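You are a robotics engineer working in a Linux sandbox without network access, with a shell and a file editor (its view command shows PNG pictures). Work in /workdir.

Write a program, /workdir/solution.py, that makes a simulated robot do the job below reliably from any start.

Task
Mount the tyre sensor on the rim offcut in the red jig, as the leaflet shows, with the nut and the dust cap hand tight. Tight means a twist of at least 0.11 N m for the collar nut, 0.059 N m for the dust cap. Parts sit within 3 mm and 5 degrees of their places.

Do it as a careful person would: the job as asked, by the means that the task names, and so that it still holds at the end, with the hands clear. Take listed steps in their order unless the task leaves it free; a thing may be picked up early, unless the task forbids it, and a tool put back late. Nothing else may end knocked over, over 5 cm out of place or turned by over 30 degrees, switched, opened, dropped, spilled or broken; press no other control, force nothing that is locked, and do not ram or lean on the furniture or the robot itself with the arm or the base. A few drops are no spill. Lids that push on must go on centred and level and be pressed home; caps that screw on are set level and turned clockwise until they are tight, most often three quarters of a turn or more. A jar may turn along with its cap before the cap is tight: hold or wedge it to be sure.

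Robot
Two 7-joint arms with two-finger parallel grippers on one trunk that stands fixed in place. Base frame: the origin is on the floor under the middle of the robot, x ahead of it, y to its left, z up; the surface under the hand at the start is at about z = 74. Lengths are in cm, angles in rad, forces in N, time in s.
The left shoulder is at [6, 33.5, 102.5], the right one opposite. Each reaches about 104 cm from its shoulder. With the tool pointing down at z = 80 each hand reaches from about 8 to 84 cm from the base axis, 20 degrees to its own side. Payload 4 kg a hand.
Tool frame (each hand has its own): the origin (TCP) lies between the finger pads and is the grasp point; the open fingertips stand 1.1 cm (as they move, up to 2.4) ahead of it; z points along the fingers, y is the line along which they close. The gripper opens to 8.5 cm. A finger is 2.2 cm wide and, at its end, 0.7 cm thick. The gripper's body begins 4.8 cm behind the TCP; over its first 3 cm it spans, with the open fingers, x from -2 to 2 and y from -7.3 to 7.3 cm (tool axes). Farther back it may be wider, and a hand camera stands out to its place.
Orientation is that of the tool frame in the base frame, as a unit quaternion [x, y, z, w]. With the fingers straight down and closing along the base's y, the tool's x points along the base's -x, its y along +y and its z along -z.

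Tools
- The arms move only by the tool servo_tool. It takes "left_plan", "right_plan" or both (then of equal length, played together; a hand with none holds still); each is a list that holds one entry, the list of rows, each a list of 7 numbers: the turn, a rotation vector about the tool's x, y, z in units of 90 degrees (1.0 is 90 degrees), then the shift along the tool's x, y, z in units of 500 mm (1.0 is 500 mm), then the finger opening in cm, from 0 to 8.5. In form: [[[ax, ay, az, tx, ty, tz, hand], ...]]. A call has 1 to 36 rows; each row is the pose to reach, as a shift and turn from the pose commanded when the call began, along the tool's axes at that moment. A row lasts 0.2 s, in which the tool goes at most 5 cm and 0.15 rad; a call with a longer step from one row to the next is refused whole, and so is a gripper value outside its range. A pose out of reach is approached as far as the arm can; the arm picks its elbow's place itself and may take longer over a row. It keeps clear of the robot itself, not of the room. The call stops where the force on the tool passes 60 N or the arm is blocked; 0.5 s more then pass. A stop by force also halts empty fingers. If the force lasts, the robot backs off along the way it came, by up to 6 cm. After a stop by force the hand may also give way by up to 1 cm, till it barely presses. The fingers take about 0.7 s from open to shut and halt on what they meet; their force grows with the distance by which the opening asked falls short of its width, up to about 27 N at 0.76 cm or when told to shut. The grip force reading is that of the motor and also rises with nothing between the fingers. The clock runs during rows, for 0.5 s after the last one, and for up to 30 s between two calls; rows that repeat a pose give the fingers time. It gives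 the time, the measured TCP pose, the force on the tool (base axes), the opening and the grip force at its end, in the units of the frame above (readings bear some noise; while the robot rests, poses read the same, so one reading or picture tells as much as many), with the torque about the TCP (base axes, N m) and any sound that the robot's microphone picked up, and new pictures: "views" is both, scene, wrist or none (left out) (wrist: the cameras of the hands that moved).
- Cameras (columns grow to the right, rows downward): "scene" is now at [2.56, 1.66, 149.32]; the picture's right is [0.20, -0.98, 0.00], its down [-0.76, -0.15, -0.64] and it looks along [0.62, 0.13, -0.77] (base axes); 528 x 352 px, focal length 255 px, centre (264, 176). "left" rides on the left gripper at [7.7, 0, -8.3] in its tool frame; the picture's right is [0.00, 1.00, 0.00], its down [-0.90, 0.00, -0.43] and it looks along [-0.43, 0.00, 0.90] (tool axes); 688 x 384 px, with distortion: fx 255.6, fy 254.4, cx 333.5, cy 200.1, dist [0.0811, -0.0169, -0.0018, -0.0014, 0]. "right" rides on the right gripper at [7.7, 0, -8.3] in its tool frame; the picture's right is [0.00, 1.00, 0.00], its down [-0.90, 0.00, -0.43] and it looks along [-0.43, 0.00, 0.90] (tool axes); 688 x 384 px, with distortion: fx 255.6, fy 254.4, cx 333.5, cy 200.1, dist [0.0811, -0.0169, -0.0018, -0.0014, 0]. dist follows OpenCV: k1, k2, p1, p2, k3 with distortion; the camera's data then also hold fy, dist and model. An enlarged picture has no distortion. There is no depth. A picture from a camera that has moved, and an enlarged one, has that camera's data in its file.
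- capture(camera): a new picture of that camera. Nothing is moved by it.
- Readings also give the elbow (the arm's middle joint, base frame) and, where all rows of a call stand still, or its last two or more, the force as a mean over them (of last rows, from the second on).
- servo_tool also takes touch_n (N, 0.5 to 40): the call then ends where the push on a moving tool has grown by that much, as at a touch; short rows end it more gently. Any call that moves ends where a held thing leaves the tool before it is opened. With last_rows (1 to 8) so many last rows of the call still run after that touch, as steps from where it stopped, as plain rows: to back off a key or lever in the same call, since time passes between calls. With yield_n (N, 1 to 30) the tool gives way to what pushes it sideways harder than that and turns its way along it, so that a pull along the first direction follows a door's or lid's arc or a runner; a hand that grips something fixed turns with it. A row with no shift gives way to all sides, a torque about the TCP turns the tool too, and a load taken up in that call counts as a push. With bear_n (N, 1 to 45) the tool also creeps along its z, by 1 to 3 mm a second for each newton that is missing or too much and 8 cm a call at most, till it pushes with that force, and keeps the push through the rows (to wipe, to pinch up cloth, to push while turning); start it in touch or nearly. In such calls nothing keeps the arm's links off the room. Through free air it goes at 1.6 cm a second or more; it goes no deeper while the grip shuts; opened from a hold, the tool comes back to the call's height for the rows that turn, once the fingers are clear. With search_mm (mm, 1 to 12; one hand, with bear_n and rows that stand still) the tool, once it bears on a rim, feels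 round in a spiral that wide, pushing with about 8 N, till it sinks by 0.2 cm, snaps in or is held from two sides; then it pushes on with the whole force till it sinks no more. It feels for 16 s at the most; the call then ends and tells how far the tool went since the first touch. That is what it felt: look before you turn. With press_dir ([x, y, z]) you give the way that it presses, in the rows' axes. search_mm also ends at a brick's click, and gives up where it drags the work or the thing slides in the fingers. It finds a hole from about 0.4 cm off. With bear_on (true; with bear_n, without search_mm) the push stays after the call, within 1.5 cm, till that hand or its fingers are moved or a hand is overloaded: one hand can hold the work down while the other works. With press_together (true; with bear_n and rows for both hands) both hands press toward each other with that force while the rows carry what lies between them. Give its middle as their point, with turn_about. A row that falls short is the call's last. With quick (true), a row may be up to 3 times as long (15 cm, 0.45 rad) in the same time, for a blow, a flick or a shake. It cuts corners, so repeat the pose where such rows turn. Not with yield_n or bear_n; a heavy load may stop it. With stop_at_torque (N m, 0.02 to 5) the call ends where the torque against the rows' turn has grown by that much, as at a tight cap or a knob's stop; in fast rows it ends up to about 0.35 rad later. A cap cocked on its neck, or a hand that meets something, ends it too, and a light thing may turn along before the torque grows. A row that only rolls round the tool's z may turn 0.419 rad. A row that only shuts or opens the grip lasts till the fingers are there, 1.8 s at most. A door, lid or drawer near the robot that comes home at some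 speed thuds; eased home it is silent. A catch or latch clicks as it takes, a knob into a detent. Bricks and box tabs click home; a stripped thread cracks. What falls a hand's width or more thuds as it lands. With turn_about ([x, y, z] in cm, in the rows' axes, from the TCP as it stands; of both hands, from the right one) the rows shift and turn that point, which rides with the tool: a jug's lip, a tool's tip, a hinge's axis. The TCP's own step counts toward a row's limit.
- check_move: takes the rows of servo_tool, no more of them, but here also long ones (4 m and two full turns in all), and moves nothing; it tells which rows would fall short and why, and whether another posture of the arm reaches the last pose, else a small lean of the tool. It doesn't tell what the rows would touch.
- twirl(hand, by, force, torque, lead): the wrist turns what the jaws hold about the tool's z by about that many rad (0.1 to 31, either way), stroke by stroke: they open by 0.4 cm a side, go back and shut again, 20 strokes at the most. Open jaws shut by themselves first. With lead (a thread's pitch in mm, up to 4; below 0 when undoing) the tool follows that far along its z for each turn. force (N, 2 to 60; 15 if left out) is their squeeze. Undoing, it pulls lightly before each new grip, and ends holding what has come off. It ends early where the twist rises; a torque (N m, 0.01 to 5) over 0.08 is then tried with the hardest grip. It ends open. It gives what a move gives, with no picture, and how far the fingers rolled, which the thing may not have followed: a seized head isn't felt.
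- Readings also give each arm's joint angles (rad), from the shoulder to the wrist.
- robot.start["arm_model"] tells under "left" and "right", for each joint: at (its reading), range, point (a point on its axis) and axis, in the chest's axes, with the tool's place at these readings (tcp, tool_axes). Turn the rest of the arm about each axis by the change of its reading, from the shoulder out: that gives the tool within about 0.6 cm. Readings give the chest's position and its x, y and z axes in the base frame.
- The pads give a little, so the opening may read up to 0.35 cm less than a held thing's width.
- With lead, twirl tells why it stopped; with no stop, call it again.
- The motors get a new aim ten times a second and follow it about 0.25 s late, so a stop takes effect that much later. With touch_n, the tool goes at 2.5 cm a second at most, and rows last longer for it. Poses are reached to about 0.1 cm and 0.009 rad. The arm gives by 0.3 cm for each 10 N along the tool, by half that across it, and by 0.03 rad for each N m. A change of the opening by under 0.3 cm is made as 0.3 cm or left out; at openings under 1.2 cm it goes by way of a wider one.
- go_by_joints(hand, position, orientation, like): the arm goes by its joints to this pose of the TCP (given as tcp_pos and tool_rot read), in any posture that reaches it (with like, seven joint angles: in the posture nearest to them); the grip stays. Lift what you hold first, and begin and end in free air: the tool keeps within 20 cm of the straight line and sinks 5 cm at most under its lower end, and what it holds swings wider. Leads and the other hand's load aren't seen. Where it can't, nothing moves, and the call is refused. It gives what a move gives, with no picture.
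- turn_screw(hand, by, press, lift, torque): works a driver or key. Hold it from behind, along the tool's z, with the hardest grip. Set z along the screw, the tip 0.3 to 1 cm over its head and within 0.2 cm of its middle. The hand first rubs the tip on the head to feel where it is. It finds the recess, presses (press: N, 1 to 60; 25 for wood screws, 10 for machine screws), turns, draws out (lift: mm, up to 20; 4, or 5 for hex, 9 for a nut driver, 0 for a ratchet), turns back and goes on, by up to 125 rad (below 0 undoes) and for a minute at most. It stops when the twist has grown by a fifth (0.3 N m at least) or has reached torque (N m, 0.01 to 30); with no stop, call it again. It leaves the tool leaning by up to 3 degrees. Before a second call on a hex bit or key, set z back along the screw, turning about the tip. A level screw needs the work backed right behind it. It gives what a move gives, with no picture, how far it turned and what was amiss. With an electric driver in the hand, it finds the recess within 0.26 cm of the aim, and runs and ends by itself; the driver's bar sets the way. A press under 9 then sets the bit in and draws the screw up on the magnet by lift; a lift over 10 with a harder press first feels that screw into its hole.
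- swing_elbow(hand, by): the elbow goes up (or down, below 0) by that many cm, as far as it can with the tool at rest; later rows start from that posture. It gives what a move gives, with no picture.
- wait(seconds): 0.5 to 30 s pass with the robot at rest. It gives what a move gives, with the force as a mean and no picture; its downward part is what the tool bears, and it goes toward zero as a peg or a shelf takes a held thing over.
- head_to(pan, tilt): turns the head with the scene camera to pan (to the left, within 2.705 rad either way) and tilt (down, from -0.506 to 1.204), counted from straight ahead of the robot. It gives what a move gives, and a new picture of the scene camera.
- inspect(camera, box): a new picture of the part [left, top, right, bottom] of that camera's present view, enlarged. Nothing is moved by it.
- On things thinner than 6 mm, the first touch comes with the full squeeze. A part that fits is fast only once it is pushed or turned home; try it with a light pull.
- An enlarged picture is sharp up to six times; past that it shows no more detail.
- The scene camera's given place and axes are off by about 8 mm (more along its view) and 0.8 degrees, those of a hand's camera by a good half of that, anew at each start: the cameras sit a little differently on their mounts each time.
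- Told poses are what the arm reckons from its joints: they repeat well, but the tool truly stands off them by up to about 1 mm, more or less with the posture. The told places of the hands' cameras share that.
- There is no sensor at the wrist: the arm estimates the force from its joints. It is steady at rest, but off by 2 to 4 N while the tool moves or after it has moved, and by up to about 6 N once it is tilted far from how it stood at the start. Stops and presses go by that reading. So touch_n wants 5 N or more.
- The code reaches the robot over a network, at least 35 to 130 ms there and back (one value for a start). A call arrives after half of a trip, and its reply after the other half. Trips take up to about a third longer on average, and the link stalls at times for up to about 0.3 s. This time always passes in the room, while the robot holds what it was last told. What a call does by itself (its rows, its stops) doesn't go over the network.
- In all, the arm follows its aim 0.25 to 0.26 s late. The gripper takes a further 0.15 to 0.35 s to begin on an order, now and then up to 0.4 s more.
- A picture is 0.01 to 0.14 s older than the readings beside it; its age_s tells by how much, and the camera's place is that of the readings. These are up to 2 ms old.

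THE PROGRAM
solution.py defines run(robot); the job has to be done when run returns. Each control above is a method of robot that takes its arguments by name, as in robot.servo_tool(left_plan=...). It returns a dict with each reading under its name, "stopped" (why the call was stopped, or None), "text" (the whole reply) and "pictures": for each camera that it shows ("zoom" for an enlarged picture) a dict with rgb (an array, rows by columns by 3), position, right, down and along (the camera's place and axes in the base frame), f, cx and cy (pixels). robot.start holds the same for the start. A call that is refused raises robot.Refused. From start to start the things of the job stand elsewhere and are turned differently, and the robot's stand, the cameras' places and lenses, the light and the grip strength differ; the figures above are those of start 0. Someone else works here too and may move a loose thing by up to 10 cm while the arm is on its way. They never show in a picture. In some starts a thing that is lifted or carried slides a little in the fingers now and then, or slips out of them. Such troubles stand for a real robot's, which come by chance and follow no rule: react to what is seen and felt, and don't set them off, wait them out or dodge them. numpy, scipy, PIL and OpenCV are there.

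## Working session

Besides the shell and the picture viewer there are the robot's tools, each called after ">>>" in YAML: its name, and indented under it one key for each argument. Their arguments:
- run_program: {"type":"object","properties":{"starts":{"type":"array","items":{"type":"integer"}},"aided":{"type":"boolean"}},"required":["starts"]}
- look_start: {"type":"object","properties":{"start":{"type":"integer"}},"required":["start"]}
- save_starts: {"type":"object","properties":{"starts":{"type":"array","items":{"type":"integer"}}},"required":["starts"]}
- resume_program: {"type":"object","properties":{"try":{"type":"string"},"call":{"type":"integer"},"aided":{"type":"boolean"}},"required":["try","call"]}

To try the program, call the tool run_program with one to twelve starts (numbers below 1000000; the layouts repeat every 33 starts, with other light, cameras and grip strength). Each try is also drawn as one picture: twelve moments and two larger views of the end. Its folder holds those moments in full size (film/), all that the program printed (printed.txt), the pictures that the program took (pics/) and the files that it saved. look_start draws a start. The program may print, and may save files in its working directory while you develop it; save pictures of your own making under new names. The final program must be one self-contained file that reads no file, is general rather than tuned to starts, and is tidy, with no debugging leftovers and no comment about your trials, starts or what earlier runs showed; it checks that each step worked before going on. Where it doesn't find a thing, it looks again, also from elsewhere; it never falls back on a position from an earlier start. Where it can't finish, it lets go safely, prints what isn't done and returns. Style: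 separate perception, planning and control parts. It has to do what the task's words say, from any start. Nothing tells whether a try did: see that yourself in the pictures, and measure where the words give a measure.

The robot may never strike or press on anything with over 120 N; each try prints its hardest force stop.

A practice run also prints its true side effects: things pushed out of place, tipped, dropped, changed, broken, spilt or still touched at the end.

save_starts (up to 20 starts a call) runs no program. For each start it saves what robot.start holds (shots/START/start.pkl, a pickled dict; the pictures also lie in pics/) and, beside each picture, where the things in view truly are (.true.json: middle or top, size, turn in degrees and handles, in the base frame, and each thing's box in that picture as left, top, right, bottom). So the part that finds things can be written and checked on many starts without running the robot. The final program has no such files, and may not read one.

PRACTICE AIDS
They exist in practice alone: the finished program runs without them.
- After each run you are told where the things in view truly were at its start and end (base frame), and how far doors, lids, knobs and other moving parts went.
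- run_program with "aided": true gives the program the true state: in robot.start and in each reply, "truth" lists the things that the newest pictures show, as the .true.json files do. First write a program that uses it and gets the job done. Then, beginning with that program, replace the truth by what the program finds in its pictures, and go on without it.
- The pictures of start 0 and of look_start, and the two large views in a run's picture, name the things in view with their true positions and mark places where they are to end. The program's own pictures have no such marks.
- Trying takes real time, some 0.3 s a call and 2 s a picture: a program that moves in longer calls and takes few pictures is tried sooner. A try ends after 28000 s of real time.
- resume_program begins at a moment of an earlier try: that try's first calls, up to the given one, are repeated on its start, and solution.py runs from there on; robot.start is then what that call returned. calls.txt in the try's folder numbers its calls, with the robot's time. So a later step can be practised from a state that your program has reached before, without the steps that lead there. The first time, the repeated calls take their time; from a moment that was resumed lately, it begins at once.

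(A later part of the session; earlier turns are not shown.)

```bash
cd /workdir && wc -l src/*.py && cat src/20_models.py
```

```text
  198 src/10_geometry.py
  262 src/20_models.py
  478 src/30_perception.py
  348 src/40_planning.py
   99 src/50_control.py
  506 src/60_job.py
    4 src/70_run.py
 1895 total

# ======================================================================================
# Models. A part's frame has its origin in the middle of its underside, with z up.
# ======================================================================================

JIG_DECK, JIG_POSTS, PIN_SPAN = 1.8, 5.25, 5.1
SENSOR_COLLAR, STEM_TIP = 3.2, 7.2
LABEL = np.array([(-4.0, -3.7, JIG_DECK), (4.0, -3.7, JIG_DECK), (4.0, -2.3, JIG_DECK), (-4.0, -2.3, JIG_DECK)])


def jig_shape():
    shape = Shape(0.3)
    shape.box((-6.5, 6.5), (-4.0, 4.0), (0.0, JIG_DECK), 0.25)
    shape.loop(LABEL)
    wall = ((0.0, JIG_DECK), (0.0, 2.99), (0.15, 3.19), (0.5, 3.19), (0.5, JIG_DECK))
    for end in (-1, 1):
        shape.box((end * 4.3, end * 5.9), (-1.79, 1.79), (JIG_DECK, JIG_POSTS), 0.06)
        shape.drum(0.3, JIG_POSTS, 6.19, end * PIN_SPAN)
        shape.circle(0.3, JIG_POSTS, end * PIN_SPAN)
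        shape.circle(0.2, 6.39, end * PIN_SPAN)
        shape.prism([(end * (3.4 + out), -1.25, z) for out, z in wall], (0, 2.5, 0))
        for side in (-1, 1):
            shape.prism([(end * 2.65, side * (0.75 + out), z) for out, z in wall], (end * 0.75, 0, 0))
    return shape


def sensor_shape():
    shape = Shape(0.15)
    profile = []
    for quarter, (x, z) in enumerate(((2.62, 2.26), (-2.62, 2.26), (-2.62, 0.69), (2.62, 0.69))):
        arc = [np.array((np.cos(a), 0, np.sin(a))) for a in (quarter + np.linspace(0, 1, 5)) * np.pi / 2]
        profile += [(x, -0.69, z) + 0.69 * outward for outward in arc]
        shape.line((x, -0.69, z), (x, 0.69, z), 0.69, (arc[0], arc[-1]))
    shape.prism(profile, (0, 1.38, 0), edges=False)
    shape.loop(profile)
    shape.loop(profile + 1.38 * Y[None])
    for radius, low, high in ((0.75, 2.95, SENSOR_COLLAR), (0.458, SENSOR_COLLAR, 5.87), (0.376, 6.0, 7.1)):
        shape.drum(radius, low, high)
        shape.circle(radius, low)
    shape.drum(0.376, 7.1, STEM_TIP, top_radius=0.3)
    for radius, z in ((0.75, SENSOR_COLLAR), (0.376, 7.1), (0.3, STEM_TIP)):
        shape.circle(radius, z)
    return shape


def grommet_shape():
    shape = Shape(0.1)
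    for radius, low, high in ((0.95, 0.0, 0.25), (0.66, 0.25, 0.71)):
        shape.drum(radius, low, high)
        shape.circle(radius, low)
        shape.circle(radius, high)
    shape.circle(0.48, 0.0)
    shape.circle(0.48, 0.71)
    return shape


def rim_shape():
    shape = Shape(0.3)
    plate = ((-2.37, 0.0), (-2.37, 0.4), (2.35, 0.4), (2.5, 0.0))
    bend = ((2.35, 0.4), (2.8, 0.8), (3.2, 0.65), (2.5, 0.0))
    lip = ((2.8, 0.8), (2.8, 1.95), (3.0, 2.1), (3.2, 1.95), (3.2, 0.65))
    for face in (plate, bend, lip):
        shape.prism([(-6.19, y, z) for y, z in face], (12.38, 0, 0), edges=False)
    profile = plate[:3] + lip + plate[3:]
    for y, z in profile:
        shape.line((-6.19, y, z), (6.19, y, z))
    for end in (-1, 1):
        shape.loop([(end * 6.19, y, z) for y, z in profile])
    for x, radius in ((-PIN_SPAN, 0.39), (0.0, 0.72), (PIN_SPAN, 0.39)):
        shape.circle(radius, 0.0, x)
        shape.circle(radius, 0.4, x)
    return shape


def nut_shape():
    shape = Shape(0.1)
    shape.drum(0.945, 0.0, 0.17)
    shape.prism(polygon(0.814, 0.22, 6), (0, 0, 1.65))
    for radius, z in ((0.945, 0.0), (0.945, 0.17), (0.49, 0.0), (0.49, 1.87)):
        shape.circle(radius, z)
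    return shape


def cap_shape():
    shape = Shape(0.08)
    shape.drum(0.646, 0.0, 1.4)
    shape.drum(0.646, 1.4, 1.56, top_radius=0.5)
    for radius, z in ((0.646, 0.0), (0.646, 1.4), (0.5, 1.56), (0.4, 0.0)):
        shape.circle(radius, z)
    return shape


def tip_lead(opening):
    """How far the fingertips stand ahead of the TCP at this opening."""
    return float(np.sqrt(5.75**2 - (opening / 2 - 0.55) ** 2) - 3.3)


@functools.lru_cache(maxsize=64)
def hand_shape(opening):
    """The hand in the tool frame. Only the pads have edges; the rest hides things and takes up room."""
    shape = Shape(0.15)
    tip = tip_lead(opening)
    pad = ((-1.1, 3.75), (-1.1, 1.4), (-0.75, 0.0), (0.75, 0.0), (1.1, 1.4), (1.1, 3.75))
    back = ((0.7, 0.6), (1.25, 0.7), (1.75, 3.8), (0.7, 3.8))
    links = ((0.05, 3.7), (1.75, 3.4), (3.2, 4.6), (max(3.2, 5.6 - opening / 2), 9.0), (0.6 - opening / 2, 9.0))
    for side in (-1, 1):
        shape.prism([(x, side * opening / 2, tip - up) for x, up in pad], (0, side * 0.75, 0))
        for half, face in ((0.9, back), (2.0, links)):
            shape.prism([(-half, side * (opening / 2 + out), tip - up) for out, up in face], (2 * half, 0, 0), False)
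    shape.box((-2.0, 2.0), (-3.0, 3.0), (-8.0, -4.8), edges=False)
    shape.box((-3.9, 3.9), (-4.3, 4.3), (-14.0, -7.8), edges=False)
    shape.box((-6.8, -3.9), (-2.2, 2.2), (-15.0, -8.0), edges=False)
    shape.box((-4.7, 8.0), (-4.7, 4.7), (-31.0, -14.0), edges=False)
    return shape


def camera_shape():
    shape = Shape(1.0)
    shape.box((6.0, 10.6), (-1.8, 1.8), (-12.0, -7.4), edges=False)
    return shape


CAMERA_BODY = camera_shape()


@dataclass(frozen=True)
class Grip:
    """A way to hold a thing, in its own frame."""

    point: tuple  # what goes between the pads
    width: float
    depth: float  # how far the fingertips reach past that point
    spin: float = 0.0  # the pads close along y, turned by this about z
    roll: float = 0.0  # the fingers come from above, turned by this about x
    pitch: float = 0.0  # the lean of the fingers that suits best
    play: float = 1.4  # how much wider the fingers are opened to get round it
    shut: float = 0.0  # the opening that is asked for to hold it
    unease: float = 0.0  # how much worse it is than the best way
    on_edges: bool = False  # it is held by long edges, so the depth is that of a leaning fingertip's leading corner

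    @property
    def opening(self):
        return self.width + self.play


@dataclass(frozen=True, eq=False)
class Part:
    name: str
    shape: Shape
    colour: str
    middle: tuple  # the middle of what has that colour
    cover: float  # the least share of that colour around the middle
    turns: int  # how often it looks the same in a full turn about its z; 0 if it is round
    grips: tuple = ()  # the best one first
    seat: float = 0.0  # the height of its underside in the jig's frame once it is set in place
    entry: float = JIG_DECK + STEM_TIP  # that height where it first meets what is there
    fallen: tuple = ()  # the tilts in which it can lie after a fall
    topples: tuple = ()  # the tilts from which it tips back upright by itself

    def radius(self):
        return float(np.linalg.norm(self.shape.corners - self.middle, axis=1).max())

    @property
    def small(self):
        return self.radius < 2

    @property
    def flat_tilts(self):
        """The turns from upright in which it can rest on a level top."""
        return [np.eye(4), *self.fallen]

    @property
    def all_tilts(self):
        """Turns from upright that are spread over all the ways in which it may lean on something."""
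        if self.small:
            return [turn(X, roll) for roll in np.linspace(0, np.pi, 10)]
        return [turn(apply(turn(Z, spin), X), angle) for angle in np.arange(0.3, 3.0, 0.3)
                for spin in np.linspace(0, 2 * np.pi / self.turns, int(18 * np.sin(angle) / self.turns) + 1, False)]

    def apart(self, place, other):
        """How far its middle at one pose is from its middle at another."""
        return float(np.linalg.norm(apply(place, self.middle) - apply(other, self.middle)))

    def resting(self, tilt):
        """Its pose with this tilt, on the plane z = 0 with its middle over the origin."""
        x, y, _ = apply(tilt, self.middle)
        return shift(-x, -y, -apply(tilt, self.shape.corners)[:, 2].min()) @ tilt

    def yaws(self, tilt, fineness):
        """The headings to try when looking for it."""
        turns = self.turns if abs(tilt[2, 2]) > 0.99 else 1
        step = min(0.26, 2 * self.shape.spacing / fineness / self.radius)
        return np.arange(0, 2 * np.pi / turns, step) if turns else [0.0]

    def tidied(self, place, floor):
        """A measured pose without a lean, or a gap to the floor, that is only noise."""
        if np.sin(lean(place)) < 0.1:
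            axes = turn(Z, heading(place)) @ turn(X, np.pi * (place[2, 2] < 0))
            place = shift(*apply(place, self.middle)) @ axes @ inverse(shift(*self.middle))
        elif not self.small:
            return place
        gap = apply(place, self.shape.corners)[:, 2].min() - floor
        return raised(place, -gap) if abs(gap) < 0.2 + 0.03 * self.radius else place


def rim_grips():
    """Across its long edges, square or askew and as deep as there is room for, or else by the faces of its plate."""
    for roll, z, width, depths in ((0.0, 0.3, 5.57, {0.95: 0.0, 0.55: 1.0, 0.32: 2.0, 0.15: 5.0}),
                                   (0.3, 0.98, 5.9, {1.0: 3.0, 0.5: 4.0, 0.2: 6.0}),
                                   (-0.3, 0.53, 5.25, {1.7: 4.0, 1.2: 6.0})):
        for x, (depth, unease) in itertools.product((0.0, -3.5, 3.5), depths.items()):
            yield Grip((x, 0.41, z), width, depth, roll=roll, play=1.9, unease=unease + 0.5 * abs(x), on_edges=True)
    for x in (0.0, -2.7, 2.7, -5.3, 5.3):
        yield Grip((x, -1.9, 0.2), 0.4, 0.6, roll=np.pi / 2, play=1.8, unease=3.0 + 0.3 * abs(x))


ON_SIDE, UPSIDE_DOWN = turn(X, np.pi / 2), turn(X, np.pi)

JIG = Part("jig", jig_shape(), "red", (0, 0, 3.2), 0.35, 1)
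SENSOR = Part("sensor", sensor_shape(), "black", (0, 0, 1.5), 0.22, 2,
              (Grip((0, 0, 2.0), 1.38, 0.7), Grip((0, 0, 1.5), 6.62, 0.0, spin=np.pi / 2, unease=1.5)),
              seat=JIG_DECK, entry=3.19, fallen=(ON_SIDE, turn(Y, 2.13)), topples=(turn(Y, 0.3), turn(Y, 0.6)))
GROMMET = Part("grommet", grommet_shape(), "orange", (0, 0, 0.355), 0.25, 0,
               (Grip((0, 0, 0.12), 1.9, 0.35, pitch=0.3), Grip((0, 0, 0.5), 1.32, 0.17, shut=1.2, unease=1.5),
                Grip((0, 0, 0.12), 1.9, 0.06, unease=1.8)),
               seat=JIG_DECK + SENSOR_COLLAR, fallen=(UPSIDE_DOWN,), topples=(turn(X, 0.8), turn(X, 1.1)))
RIM = Part("rim", rim_shape(), "grey", (0, 0.415, 1.05), 0.6, 1, tuple(rim_grips()),
           seat=JIG_POSTS + 0.08, fallen=(turn(X, 2.83),),
           topples=tuple(turn(axis, angle) for angle in (0.3, 0.6, 0.9, 1.2) for axis in (-X, Y, -Y)))
NUT = Part("collar nut", nut_shape(), "grey", (0, 0, 0.935), 0.25, 6,
           (Grip((0, 0, 1.25), 1.41, 0.5, pitch=0.2), Grip((0, 0, 0.85), 1.41, 0.05, unease=1.0),
            Grip((0, 0, 1.15), 1.41, 0.0, unease=2.5), Grip((0, 0, 0.1), 1.89, 0.4, unease=3.0)),
           seat=6.38, fallen=(turn(X, 1.71), UPSIDE_DOWN))
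CAP = Part("dust cap", cap_shape(), "green", (0, 0, 0.78), 0.35, 0,
           (Grip((0, 0, 0.9), 1.29, 0.45, pitch=0.1), Grip((0, 0, 0.75), 1.29, -0.05, unease=1.5)),
           seat=8.23, fallen=(ON_SIDE, UPSIDE_DOWN))
ORDER = (SENSOR, GROMMET, RIM, NUT, CAP)

POST_GRIPS = [Grip((end * PIN_SPAN, 0, 4.5), width, 0.6, spin)
              for end in (-1, 1) for width, spin in ((3.58, 0.0), (1.6, np.pi / 2))]
RIM_GRIPS = [Grip((x, 0.41, JIG_POSTS + 0.3), 5.57, 0.55) for x in (-2.5, 0.0, 2.5)]


def assembly(seated):
    """The jig and the parts that sit on it, given with their poses in its frame, as one thing."""
    shape = jig_shape()
    for part, inner in seated.items():
        shape.join(part.shape, inner)
    colour, middle = (RIM.colour, (0, 0.4, JIG_POSTS + 0.4)) if RIM in seated else (JIG.colour, JIG.middle)
    return Part(JIG.name, shape, colour, middle, 0.2, 1)


@dataclass(frozen=True)
class Thread:
    lead: float  # in mm
    home: float  # the height of the part's underside in the jig's frame once it is screwed down
    torque: float  # in N m, with a good margin over what counts as tight
    snug: float  # how much further the shut fingers may roll after that


THREADS = {NUT: Thread(1.0, 5.75, 0.16, 1.2), CAP: Thread(0.8, 8.05, 0.10, 0.6)}
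```

```bash
cd /workdir && cat src/60_job.py
```

```text
# ======================================================================================
# Looking: moves the hand's camera about and keeps the scene up to date.
# ======================================================================================

TILES = [(u, v, u + 268, v + 150) for v in (0, 126) for u in (0, 210, 420)]
SEARCH = [(0, 0), (1, 0), (-1, 0), (0, 1), (0, -1), (0.8, 0.8), (-0.8, -0.8), (0.8, -0.8), (-0.8, 0.8)]


class Scout:
    def __init__(self, arm, eye, planner):
        self.arm, self.eye, self.planner, self.scene = arm, eye, planner, planner.scene

    def travel(self, goal):
        """Up to a height that clears everything, across, and down to the goal."""
        height = self.scene.level + self.scene.TRAVEL
        way = [raised(p, height - p[2, 3]) for p in (self.arm.aim, goal) if p[2, 3] < height - 0.2]
        self.arm.move(*way, goal, settle=True)

    def overviews(self):
        """Views of the whole board, from one station after another."""
        for station in self.planner.stations(self.eye.mount):
            self.travel(station)
            view = self.eye.whole()
            if self.eye.balance(view):
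                self.scene.add_board(blue_ground(view, self.scene.level))
                yield view

    def get_bearings(self):
        """Find the jig, learn the camera's mount and the board's height from it, and note where the parts lie."""
        scene = self.scene
        for whole in self.overviews():
            found = sightings(whole, JIG, scene.level, scene.in_work_area)
            if found and found[0][0] > SEEN:
                tiles = [self.eye.zoom(box) for box in TILES]
                if self.calibrate(found[0][1]):
                    break
        else:
            raise Trouble("the jig is nowhere to be seen")
        scene.board = None
        scene.add_board(blue_ground(whole, scene.level))
        clutter = pegs_and_holders(whole, scene.level)
        scene.clutter = clutter[scene.beyond_board(clutter) < -1.0]
        for part in (RIM, SENSOR, GROMMET, NUT, CAP):
            found = self.candidates(part, whole, tiles, part.flat_tilts[:1])
            log("survey", part.name, [(round(s, 2), p[:3, 3]) for s, p in found[:3]])  #DBG
            if found and found[0][0] > SEEN:
                scene.loose[part] = found[0][1]

    def calibrate(self, guess):
        """View the jig from all round to fit the camera's mount; tells whether that worked."""
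        middle, views, places = apply(guess, (0, 0, 2.5)), [], []
        self.arm.opening = 5.0
        for roll, pitch in ((0.0, 0.45), (-1.3, 0.2), (-2.4, -0.3), (1.3, 0.0), (2.4, -0.35)):
            self.travel(self.planner.around(middle, roll, pitch))
            view = self.eye.look(np.vstack([apply(guess, JIG.shape.corners), apply(self.arm.pose, (0, 0, 2))]), 1.5)
            found = sightings(view, JIG, self.scene.level, near(middle, 2.4))
            log("calib view", [round(s, 2) for s, _ in found])  #DBG
            if found and found[0][0] > SEEN:
                views.append(view)
                places.append(found[0][1])
        if len(views) < 4:
            return False
        score, jig = self.eye.calibrate(views, facing_front(views, places))
        log("calibrated", round(score, 2), six_of(inverse(self.eye.told_mount) @ self.eye.mount), six_of(jig))  #DBG
        self.scene.jig, self.scene.level = jig, jig[2, 3]
        return score > SEEN

    # ---- Loose parts ----

    def candidates(self, part, whole, tiles, tilts):
        """What looks like the part in an overview, as (score, pose): the best first, and each spot only once."""
        scene, distinct = self.scene, []
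        others = scene.bodies(but=(part,))
        found = [item for view in (tiles if part.small else [whole])
                 for item in sightings(view, part, scene.level, scene.in_work_area, tilts, others)]
        for score, place in best_first(found):
            if score > GLIMPSED and all(part.apart(place, other) > 2.0 for _, other in distinct):
                distinct.append((score, place))
        return distinct

    def close_look(self, part, middle, radius):
        """The best (score, pose) for a loose part whose middle is within this radius of a point."""
        scene, views = self.scene, []
        floors = scene.floors(middle)
        for aside in (-6.0, 6.0):
            self.travel(self.planner.overhead(self.eye.mount, middle, 25.5, aside))
            views.append(self.eye.look([(*middle[:2], floor) for floor in floors], radius + 0.8 * part.radius))
        return resting_pose(views, part, floors, near(middle, radius), scene.bodies(but=(part,)))

    def spots(self, part):
        """Where to look, and how far around: where the part was last, then wherever the board shows its like."""
        scene = self.scene
        if part in scene.loose:
            yield apply(scene.loose.pop(part), part.middle), 2.4
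        for count, whole in enumerate(self.overviews()):
            tiles = [self.eye.zoom(box) for box in TILES] if part.small else []
            for _, guess in self.candidates(part, whole, tiles, part.flat_tilts)[:2]:
                log("candidate", part.name, round(_, 2), six_of(guess))  #DBG
                yield apply(guess, part.middle), 2.4
            if count % 3 == 0:
                yield scene.jig[:3, 3], 9.0

    def find(self, part):
        """Measure where a loose part lies. A doubtful sighting is accepted only when other spots show no better."""
        best = (0.0, None)
        for count, (middle, radius) in enumerate(self.spots(part)):
            found = self.close_look(part, middle, radius)
            if found[0] > SEEN and radius > 3:
                found = self.close_look(part, apply(found[1], part.middle), 2.4)
            best = best_first([found, best])[0]
            if best[0] > SEEN + max(0.2 - 0.02 * count, 0.1):
                place = self.scene.loose[part] = best[1]
                if best is found and len(self.scene.floors(place[:3, 3])) > 1:
                    self.track_jig([(part.shape, place)])
                return place
        raise Trouble(f"the {part.name} is nowhere to be seen")

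    # ---- The jig ----

    def track_jig(self, others=()):
        """Fit the jig, with all that sits on it, to a view from here; tells whether it is still about there."""
        scene, thing = self.scene, assembly(self.scene.seated)
        view = self.eye.look(apply(scene.jig, thing.shape.corners), 0.5)
        score, jig = refine([view], thing, scene.jig, (0.2, 0.2, 0.01, 0, 0, 0.02), others, reaches=(12, 6, 3))
        log("  jig", round(score, 2), six_of(inverse(scene.jig) @ jig))  #DBG
        there = score > SEEN + 0.15
        if there:
            scene.jig = raised(jig, scene.level - jig[2, 3])
        return there

    def find_jig(self):
        """Look all over the board for the jig, which has been pushed aside but not turned round."""
        scene, thing = self.scene, assembly(self.scene.seated)
        for whole in self.overviews():
            found = sightings(whole, thing, scene.level, scene.in_work_area)
            log("find jig", [(round(s, 2), six_of(p)) for s, p in found[:1]])  #DBG
            if found and found[0][0] > SEEN + 0.1:
                place = turned_like(found[0][1], scene.jig)
                scene.jig = upright((*place[:2, 3], scene.level), heading(place))
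                return
        raise Trouble("the jig is nowhere to be seen")

    def view_jig(self):
        """Views of the jig and of the stem from two sides, with the jig's pose fitted to them."""
        scene = self.scene
        for _ in range(3):
            wide, close = [], []
            for roll in (-0.9, 0.9):
                self.travel(self.planner.around(apply(scene.jig, (0, 0, 5.0)), roll, 0.0, 11.5))
                wide.append(self.eye.look(apply(scene.jig, JIG.shape.corners), 0.3))
                close.append(self.eye.look(apply(scene.jig, [(0, 0, 4.5), (0, 0, 9.7)]), 1.2))
            score, jig = refine_widely(wide, JIG, scene.jig, (0.1, 0.1, 0.01, 0, 0, 0.02), scene.bodies(but=(JIG,)))
            log("  inspect jig", round(score, 2), six_of(inverse(scene.jig) @ jig))  #DBG
            if score > SEEN - 0.15 * (RIM in scene.seated):
                scene.jig = raised(jig, scene.level - jig[2, 3])
                return wide, close
            self.find_jig()
        raise Trouble("the jig can't be made out")

    def inspect_jig(self, part):
        """Measure how this part, the sensor and the rim sit on the jig; tells whether the part shows there."""
        scene, scores = self.scene, {}
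        wide, close = self.view_jig()
        for member, inner in reversed(scene.seated.items()):
            if member is part or not member.small:
                spread = (0.1, 0.1, 0.15 if member is part else 0.01, 0.02, 0.02, 0.35 if member is NUT else 0.01)
                scores[member], place = refine_widely(wide if member is RIM else wide + close, member,
                                                      scene.jig @ inner, spread, scene.bodies(but=(member,)))
                if scores[member] > SEEN:
                    scene.seated[member] = inverse(scene.jig) @ place
                log("  check", member.name, round(scores[member], 2), six_of(inverse(scene.jig) @ place))  #DBG
        return scores[part] > SEEN + 0.1


# ======================================================================================
# Handling: takes, carries, sets down and tightens.
# ======================================================================================


@dataclass
class Load:
    """What the fingers hold."""

    part: Part
    grip: Grip
    held: np.ndarray  # its pose in the tool frame


class Handler:
    def __init__(self, scout):
        self.scout, self.arm, self.eye = scout, scout.arm, scout.eye
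        self.planner, self.scene = scout.planner, scout.scene
        self.load = None
        self.doubted = []  # the parts that could not be made out in the fingers, once for each time
        self.missed = None  # where a part last failed to show from close by; if it is found there again, it is there

    def lower(self, tool, force=7.0):
        """Feel down to a pose; gives the height left to go. A stop with nothing in the way is tried again."""
        for _ in range(3):
            before = self.arm.pose[2, 3]
            if self.arm.feel(tool, force) or before - self.arm.pose[2, 3] < 0.1 or self.arm.force[2] > force:
                break
        log("  lowered", round(self.arm.pose[2, 3] - tool[2, 3], 2), self.arm.force)  #DBG
        return self.arm.pose[2, 3] - tool[2, 3]

    def take_hold(self, tool, grip, name):
        """From just above, bring the open fingers down round a thing and shut them on it."""
        if self.lower(tool) > 0.2:
            raise Trouble(f"the fingers met something on the way to the {name}")
        self.arm.grip(grip.shut)
        log("  gripped", self.arm.width, six_of(inverse(tool) @ self.arm.pose), self.arm.force)  #DBG
        if not -0.3 < self.arm.width - grip.width < 0.5:
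            raise Trouble(f"the fingers did not close on the {name}")

    def let_go(self, opening):
        self.load = None
        self.arm.grip(opening)
        back = self.arm.aim @ shift(z=-2.0 * (abs(self.arm.aim[2, 1]) > 0.3))
        self.arm.move(back, raised(back, 3.0), step=1.0)

    def slide_jig(self, goal):
        arm, scene = self.arm, self.scene
        grip, grasp = self.planner.sliding(goal)
        log("slide jig", six_of(inverse(scene.jig) @ goal), grip, arm.reach.coordinates(scene.jig @ grasp))  #DBG
        arm.opening = grip.opening
        self.scout.travel(raised(scene.jig @ grasp, 3.0))
        if self.scout.track_jig():
            self.take_hold(scene.jig @ grasp, grip, JIG.name)
            arm.feel(goal @ grasp, 25.0, step=0.25)
            scene.jig = upright((*(arm.pose @ inverse(grasp))[:2, 3], scene.level), heading(goal))
            self.let_go(grip.opening)
        if not self.scout.track_jig():
            self.scout.find_jig()

    def pick_up(self, part, grip, grasp):
        arm, place = self.arm, self.scene.loose[part]
        log("taking", part.name, part.grips.index(grip), six_of(place), arm.reach.coordinates(place @ grasp))  #DBG
        arm.opening = grip.opening
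        self.scout.travel(raised(place @ grasp, 4.0 if part is SENSOR else 3.0))
        view = self.eye.look(apply(place, part.shape.corners), 0.8)
        score, seen = refine([view], part, place, (0.15, 0.15, 0.01, 0, 0, 0.03), self.scene.bodies(but=(part,)),
                             reaches=(12, 6, 3))
        log("  pre-grasp", round(score, 2), six_of(inverse(place) @ seen))  #DBG
        if score < SEEN:
            if self.missed is None or part.apart(place, self.missed) > 0.3:
                self.missed = place
                raise Trouble(f"the {part.name} is no longer where it was")
            seen = place
        self.take_hold(seen @ grasp, grip, part.name)
        held = inverse(arm.pose) @ seen
        self.load = Load(part, grip, shift(y=-apply(held, grip.point)[1]) @ held)
        del self.scene.loose[part]
        arm.move(raised(arm.aim, 2.5), step=0.5)

    def sight_load(self):
        """Measure anew how the part lies in the fingers; tells whether it could be made out."""
        load = self.load
        view = self.eye.look(apply(self.arm.pose @ load.held, load.part.shape.corners), 0.7)
        score, held = held_pose(view, load.part, load.grip, load.held)
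        if score < SEEN and self.arm.width < load.grip.width / 3:
            raise Dropped(f"the {load.part.name} is not in the fingers")
        if score < SEEN + 0.1:
            sagged = sagged_pose(view, load.part, load.grip, load.held)
            log("    sagged", round(sagged[0], 2), apply(sagged[1], load.grip.point) - apply(load.held, load.grip.point), six_of(sagged[1] @ inverse(load.held))[3:])  #DBG
            score, held = sagged if sagged[0] > SEEN + 0.2 else (score, held)
        if score > SEEN:
            load.held = held
        return score > SEEN

    def check_load(self):
        """Give up a part that can't be made out in the fingers, unless that keeps happening with a sound grip."""
        part = self.load.part
        if not self.sight_load():
            self.doubted.append(part)
            if self.doubted.count(part) < 3 or abs(self.arm.width - self.load.grip.width) > 0.2:
                raise Trouble(f"the {part.name} lies awry in the fingers")

    def sight_jig(self):
        return self.scout.track_jig([(self.load.part.shape, self.arm.pose @ self.load.held)])

    def bring_over(self, inner):
        """Hold the part just over the jig, to go to this pose in its frame; tells whether the jig is still there."""
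        arm, scene, load = self.arm, self.scene, self.load
        part = load.part

        def hover():
            return raised(scene.jig @ inner @ inverse(load.held), part.entry + 0.5 - part.seat)

        height = max(scene.level + scene.TRAVEL, hover()[2, 3] + 1.5)
        lookout = raised(hover(), height - hover()[2, 3])
        if part is RIM:
            lookout = lookout @ shift(y=11.0 * np.sign((arm.reach.shoulder - lookout[:3, 3]) @ lookout[:3, 1]))
        self.scout.travel(lookout)
        self.check_load()
        if not self.sight_jig():
            return False
        if part is RIM:
            self.scout.travel(raised(hover(), height - hover()[2, 3]))
        for _ in range(3):
            before = hover()
            arm.move(raised(before, 1.0), before, step=1.5, settle=True)
            self.check_load()
            if part is not RIM and not self.sight_jig():
                return False
            if distance(before, hover()) < 0.1:
                break
        arm.move(hover(), settle=True)
        return True

    def work_in(self, goal, reach):
        """Lower the part till it rests, and where it catches try again around there; gives the height left to go."""
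        arm = self.arm
        for count, (along, across) in enumerate(SEARCH):
            aim = shift(*reach * (along * np.cross(Z, goal[:3, 1]) + across * goal[:3, 1])) @ goal
            if count:
                arm.move(raised(arm.aim, 0.5), raised(aim, arm.aim[2, 3] + 0.5 - aim[2, 3]), step=0.3, settle=True)
            left = self.lower(raised(aim, -0.5)) - 0.5
            log("  part above its seat by", round(left, 2), (arm.pose - goal)[:2, 3])  #DBG
            if left < 0.25:
                break
        return left

    def set_on_jig(self):
        """Put what the fingers hold into its place; tells whether it could be let go there."""
        scene, load = self.scene, self.load
        part = load.part
        for reach in (0.1, 0.17, 0.1, 0.3):
            plan = self.planner.placing(part, load.grip, load.held)
            if plan is None:
                break
            log("placing", part.name, round(plan[0], 2), self.arm.reach.coordinates(plan[1] @ inverse(load.held)))  #DBG
            inner = inverse(scene.jig) @ plan[1]
            if not self.bring_over(inner):
                self.scout.find_jig()
                continue
            goal = scene.jig @ inner @ inverse(load.held)
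            left = self.work_in(goal, reach)
            if left < 0.25 or part.small and left < part.entry - part.seat - 0.5:
                scene.seated[part] = inner
                self.let_go(load.grip.opening)
                return True
            self.arm.move(raised(self.arm.aim, part.entry + 0.5 - part.seat - left), step=0.5)
        return False

    def put_down(self):
        """Lay what the fingers hold on a bare spot of the board."""
        load = self.load
        target = self.planner.laying(load.part, load.grip, load.held)
        log("parking", load.part.name, six_of(target), self.arm.reach.coordinates(target @ inverse(load.held)))  #DBG
        self.scout.travel(raised(target @ inverse(load.held), 4.5))
        if self.sight_load():
            self.arm.move(*(raised(target @ inverse(load.held), height) for height in (3.0, 1.5)), step=1.0, settle=True)
        self.lower(raised(target @ inverse(load.held), -0.6))
        self.scene.loose[load.part] = target
        self.let_go(load.grip.opening)

    def tighten(self, part):
        arm, scene, thread, grip = self.arm, self.scene, THREADS[part], part.grips[0]
        axis = scene.seat(part)[:3, 3]
        height = max(scene.seated[part][2, 3], thread.home)

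        def tool(roll=0.0):
            return shift(*axis[:2], scene.level + height) @ grasp_on(grip, arm.reach.easy_yaw(axis) + roll, 0.0)

        arm.opening = grip.opening
        self.scout.travel(raised(tool(), 2.0))
        if self.lower(tool()) > 0.2:
            raise Trouble(f"the fingers met something on the way to the {part.name}")
        for _ in range(6):
            tight = arm.twirl(4 * np.pi, thread)
            log("  twirl", arm.stopped, six_of(inverse(tool()) @ arm.pose)[:3])  #DBG
            height = thread.home if tight else max(height - thread.lead / 5, thread.home)
            arm.move(tool(), settle=True)
            if tight:
                break
        else:
            raise Trouble(f"the {part.name} does not get tight")
        arm.grip(0.0)
        widths = [arm.width]
        for roll in np.arange(0.2, thread.snug + 0.1, 0.2):
            arm.move(tool(-roll))
            widths.append(arm.width)
            if arm.width > min(widths) + 0.1:
                break
        log("  snug", widths)  #DBG
        scene.seated[part][2, 3] = thread.home
        self.let_go(grip.opening)


# ======================================================================================
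# The job.
# ======================================================================================


class Job:
    TRIES = 16

    def __init__(self, robot):
        self.robot = robot
        self.arm = Arm(robot, "left")
        self.eye = Eye(robot, self.arm)
        self.scene = Scene(TABLE + BOARD_THICKNESS)
        self.planner = Planner(self.arm.reach, self.scene)
        self.scout = Scout(self.arm, self.eye, self.planner)
        self.handler = Handler(self.scout)
        self.drawn = np.zeros(3)  # how far the jig has been slid to get it within reach

    def make_room(self):
        """The left arm does the work, so the right one goes aside."""
        right = Arm(self.robot, "right")
        start = right.aim
        right.play([shift(-1.6 * k, -3.4 * k, 0.4 * k) @ start @ turn(Z, 0.1 * k) for k in range(1, 6)])
        return True

    def survey(self):
        with contextlib.suppress(Trouble):
            self.arm.unfold(next(self.planner.stations(self.eye.mount)))
        self.scout.get_bearings()
        return True

    def slide_jig(self, goal):
        before = self.scene.jig
        self.handler.slide_jig(goal)
        if distance(self.scene.jig, goal) < distance(before, goal):
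            self.drawn += (self.scene.jig - before)[:3, 3]

    def fetch(self, part, place):
        """Take a loose part to its place on the jig; tells whether it got there or was only made easier to take."""
        handler = self.handler
        plan = self.planner.taking(part, place)
        if plan is None:
            if np.linalg.norm(self.drawn) > 10:
                raise Trouble(f"there is no way to take the {part.name}")
            self.slide_jig(self.planner.jig_aside(part, place))
            return False
        handler.pick_up(part, *plan)
        if lean(place) < FALLEN and handler.set_on_jig():
            return True
        handler.put_down()
        return False

    def mount(self, part):
        """One try at getting a part into its place and making it fast; tells whether it is."""
        scene, handler = self.scene, self.handler
        if self.planner.shortfall(scene.jig, 0.25).any():
            self.slide_jig(self.planner.jig_slid(self.planner.shortfall(scene.jig, 0.9)))
            return False
        if part in scene.seated:
            scene.loose[part] = scene.jig @ scene.seated.pop(part)
        place = self.scout.find(part)
        if scene.in_place(part, place):
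            scene.seated[part] = inverse(scene.jig) @ scene.loose.pop(part)
        elif not self.fetch(part, place):
            return False
        if part in THREADS:
            handler.tighten(part)
        if not (self.scout.inspect_jig(part) and scene.in_place(part, scene.jig @ scene.seated[part])):
            raise Trouble(f"the {part.name} does not sit in its place")
        if part in THREADS and scene.seated[part][2, 3] > THREADS[part].home + 0.25:
            raise Trouble(f"the {part.name} is not screwed home")
        return True

    def put_jig_back(self):
        if np.linalg.norm(self.drawn) > 4.0:
            self.slide_jig(shift(*-self.drawn) @ self.scene.jig)
        return np.linalg.norm(self.drawn) <= 4.0

    def free_hand(self, trouble):
        """After a step went wrong: lay down what is still held, open the fingers and lift them clear."""
        arm, handler = self.arm, self.handler
        if handler.load and not isinstance(trouble, Dropped):
                handler.put_down()
        if handler.load:
            self.scene.loose[handler.load.part] = arm.pose @ handler.load.held
        with contextlib.suppress(Trouble):
            handler.let_go(arm.width + 1.0)

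    def persist(self, step):
        """Do a step till it tells that it is done; gives what stood in its way if it never does."""
        trouble = "it took too many tries"
        for _ in range(self.TRIES):
            try:
                if step():
                    return None
            except Exception as mishap:  # whatever went wrong, the hand is freed before the next try
                log("TROUBLE", repr(mishap), self.arm.width, self.arm.pose[:3, 3])  #DBG
                trouble = str(mishap)
                self.free_hand(mishap)
        return trouble

    def do(self):
        steps = {"move the right arm aside": self.make_room, "find the jig": self.survey}
        for part in ORDER:
            steps[f"{'tighten' if part in THREADS else 'fit'} the {part.name}"] = functools.partial(self.mount, part)
        steps["put the jig back"] = self.put_jig_back
        steps = self.remaining(steps)  #DBG
        for done, step in enumerate(steps.values()):
            trouble = self.persist(step)
            log("STEP", list(steps)[done], trouble)  #DBG
            if trouble:
                print(f"Stopped, as {trouble}. Not done: {', '.join(list(steps)[done:])}.")
                break
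        with contextlib.suppress(Trouble):
            self.scout.travel(raised(self.arm.aim, 8.0))
```

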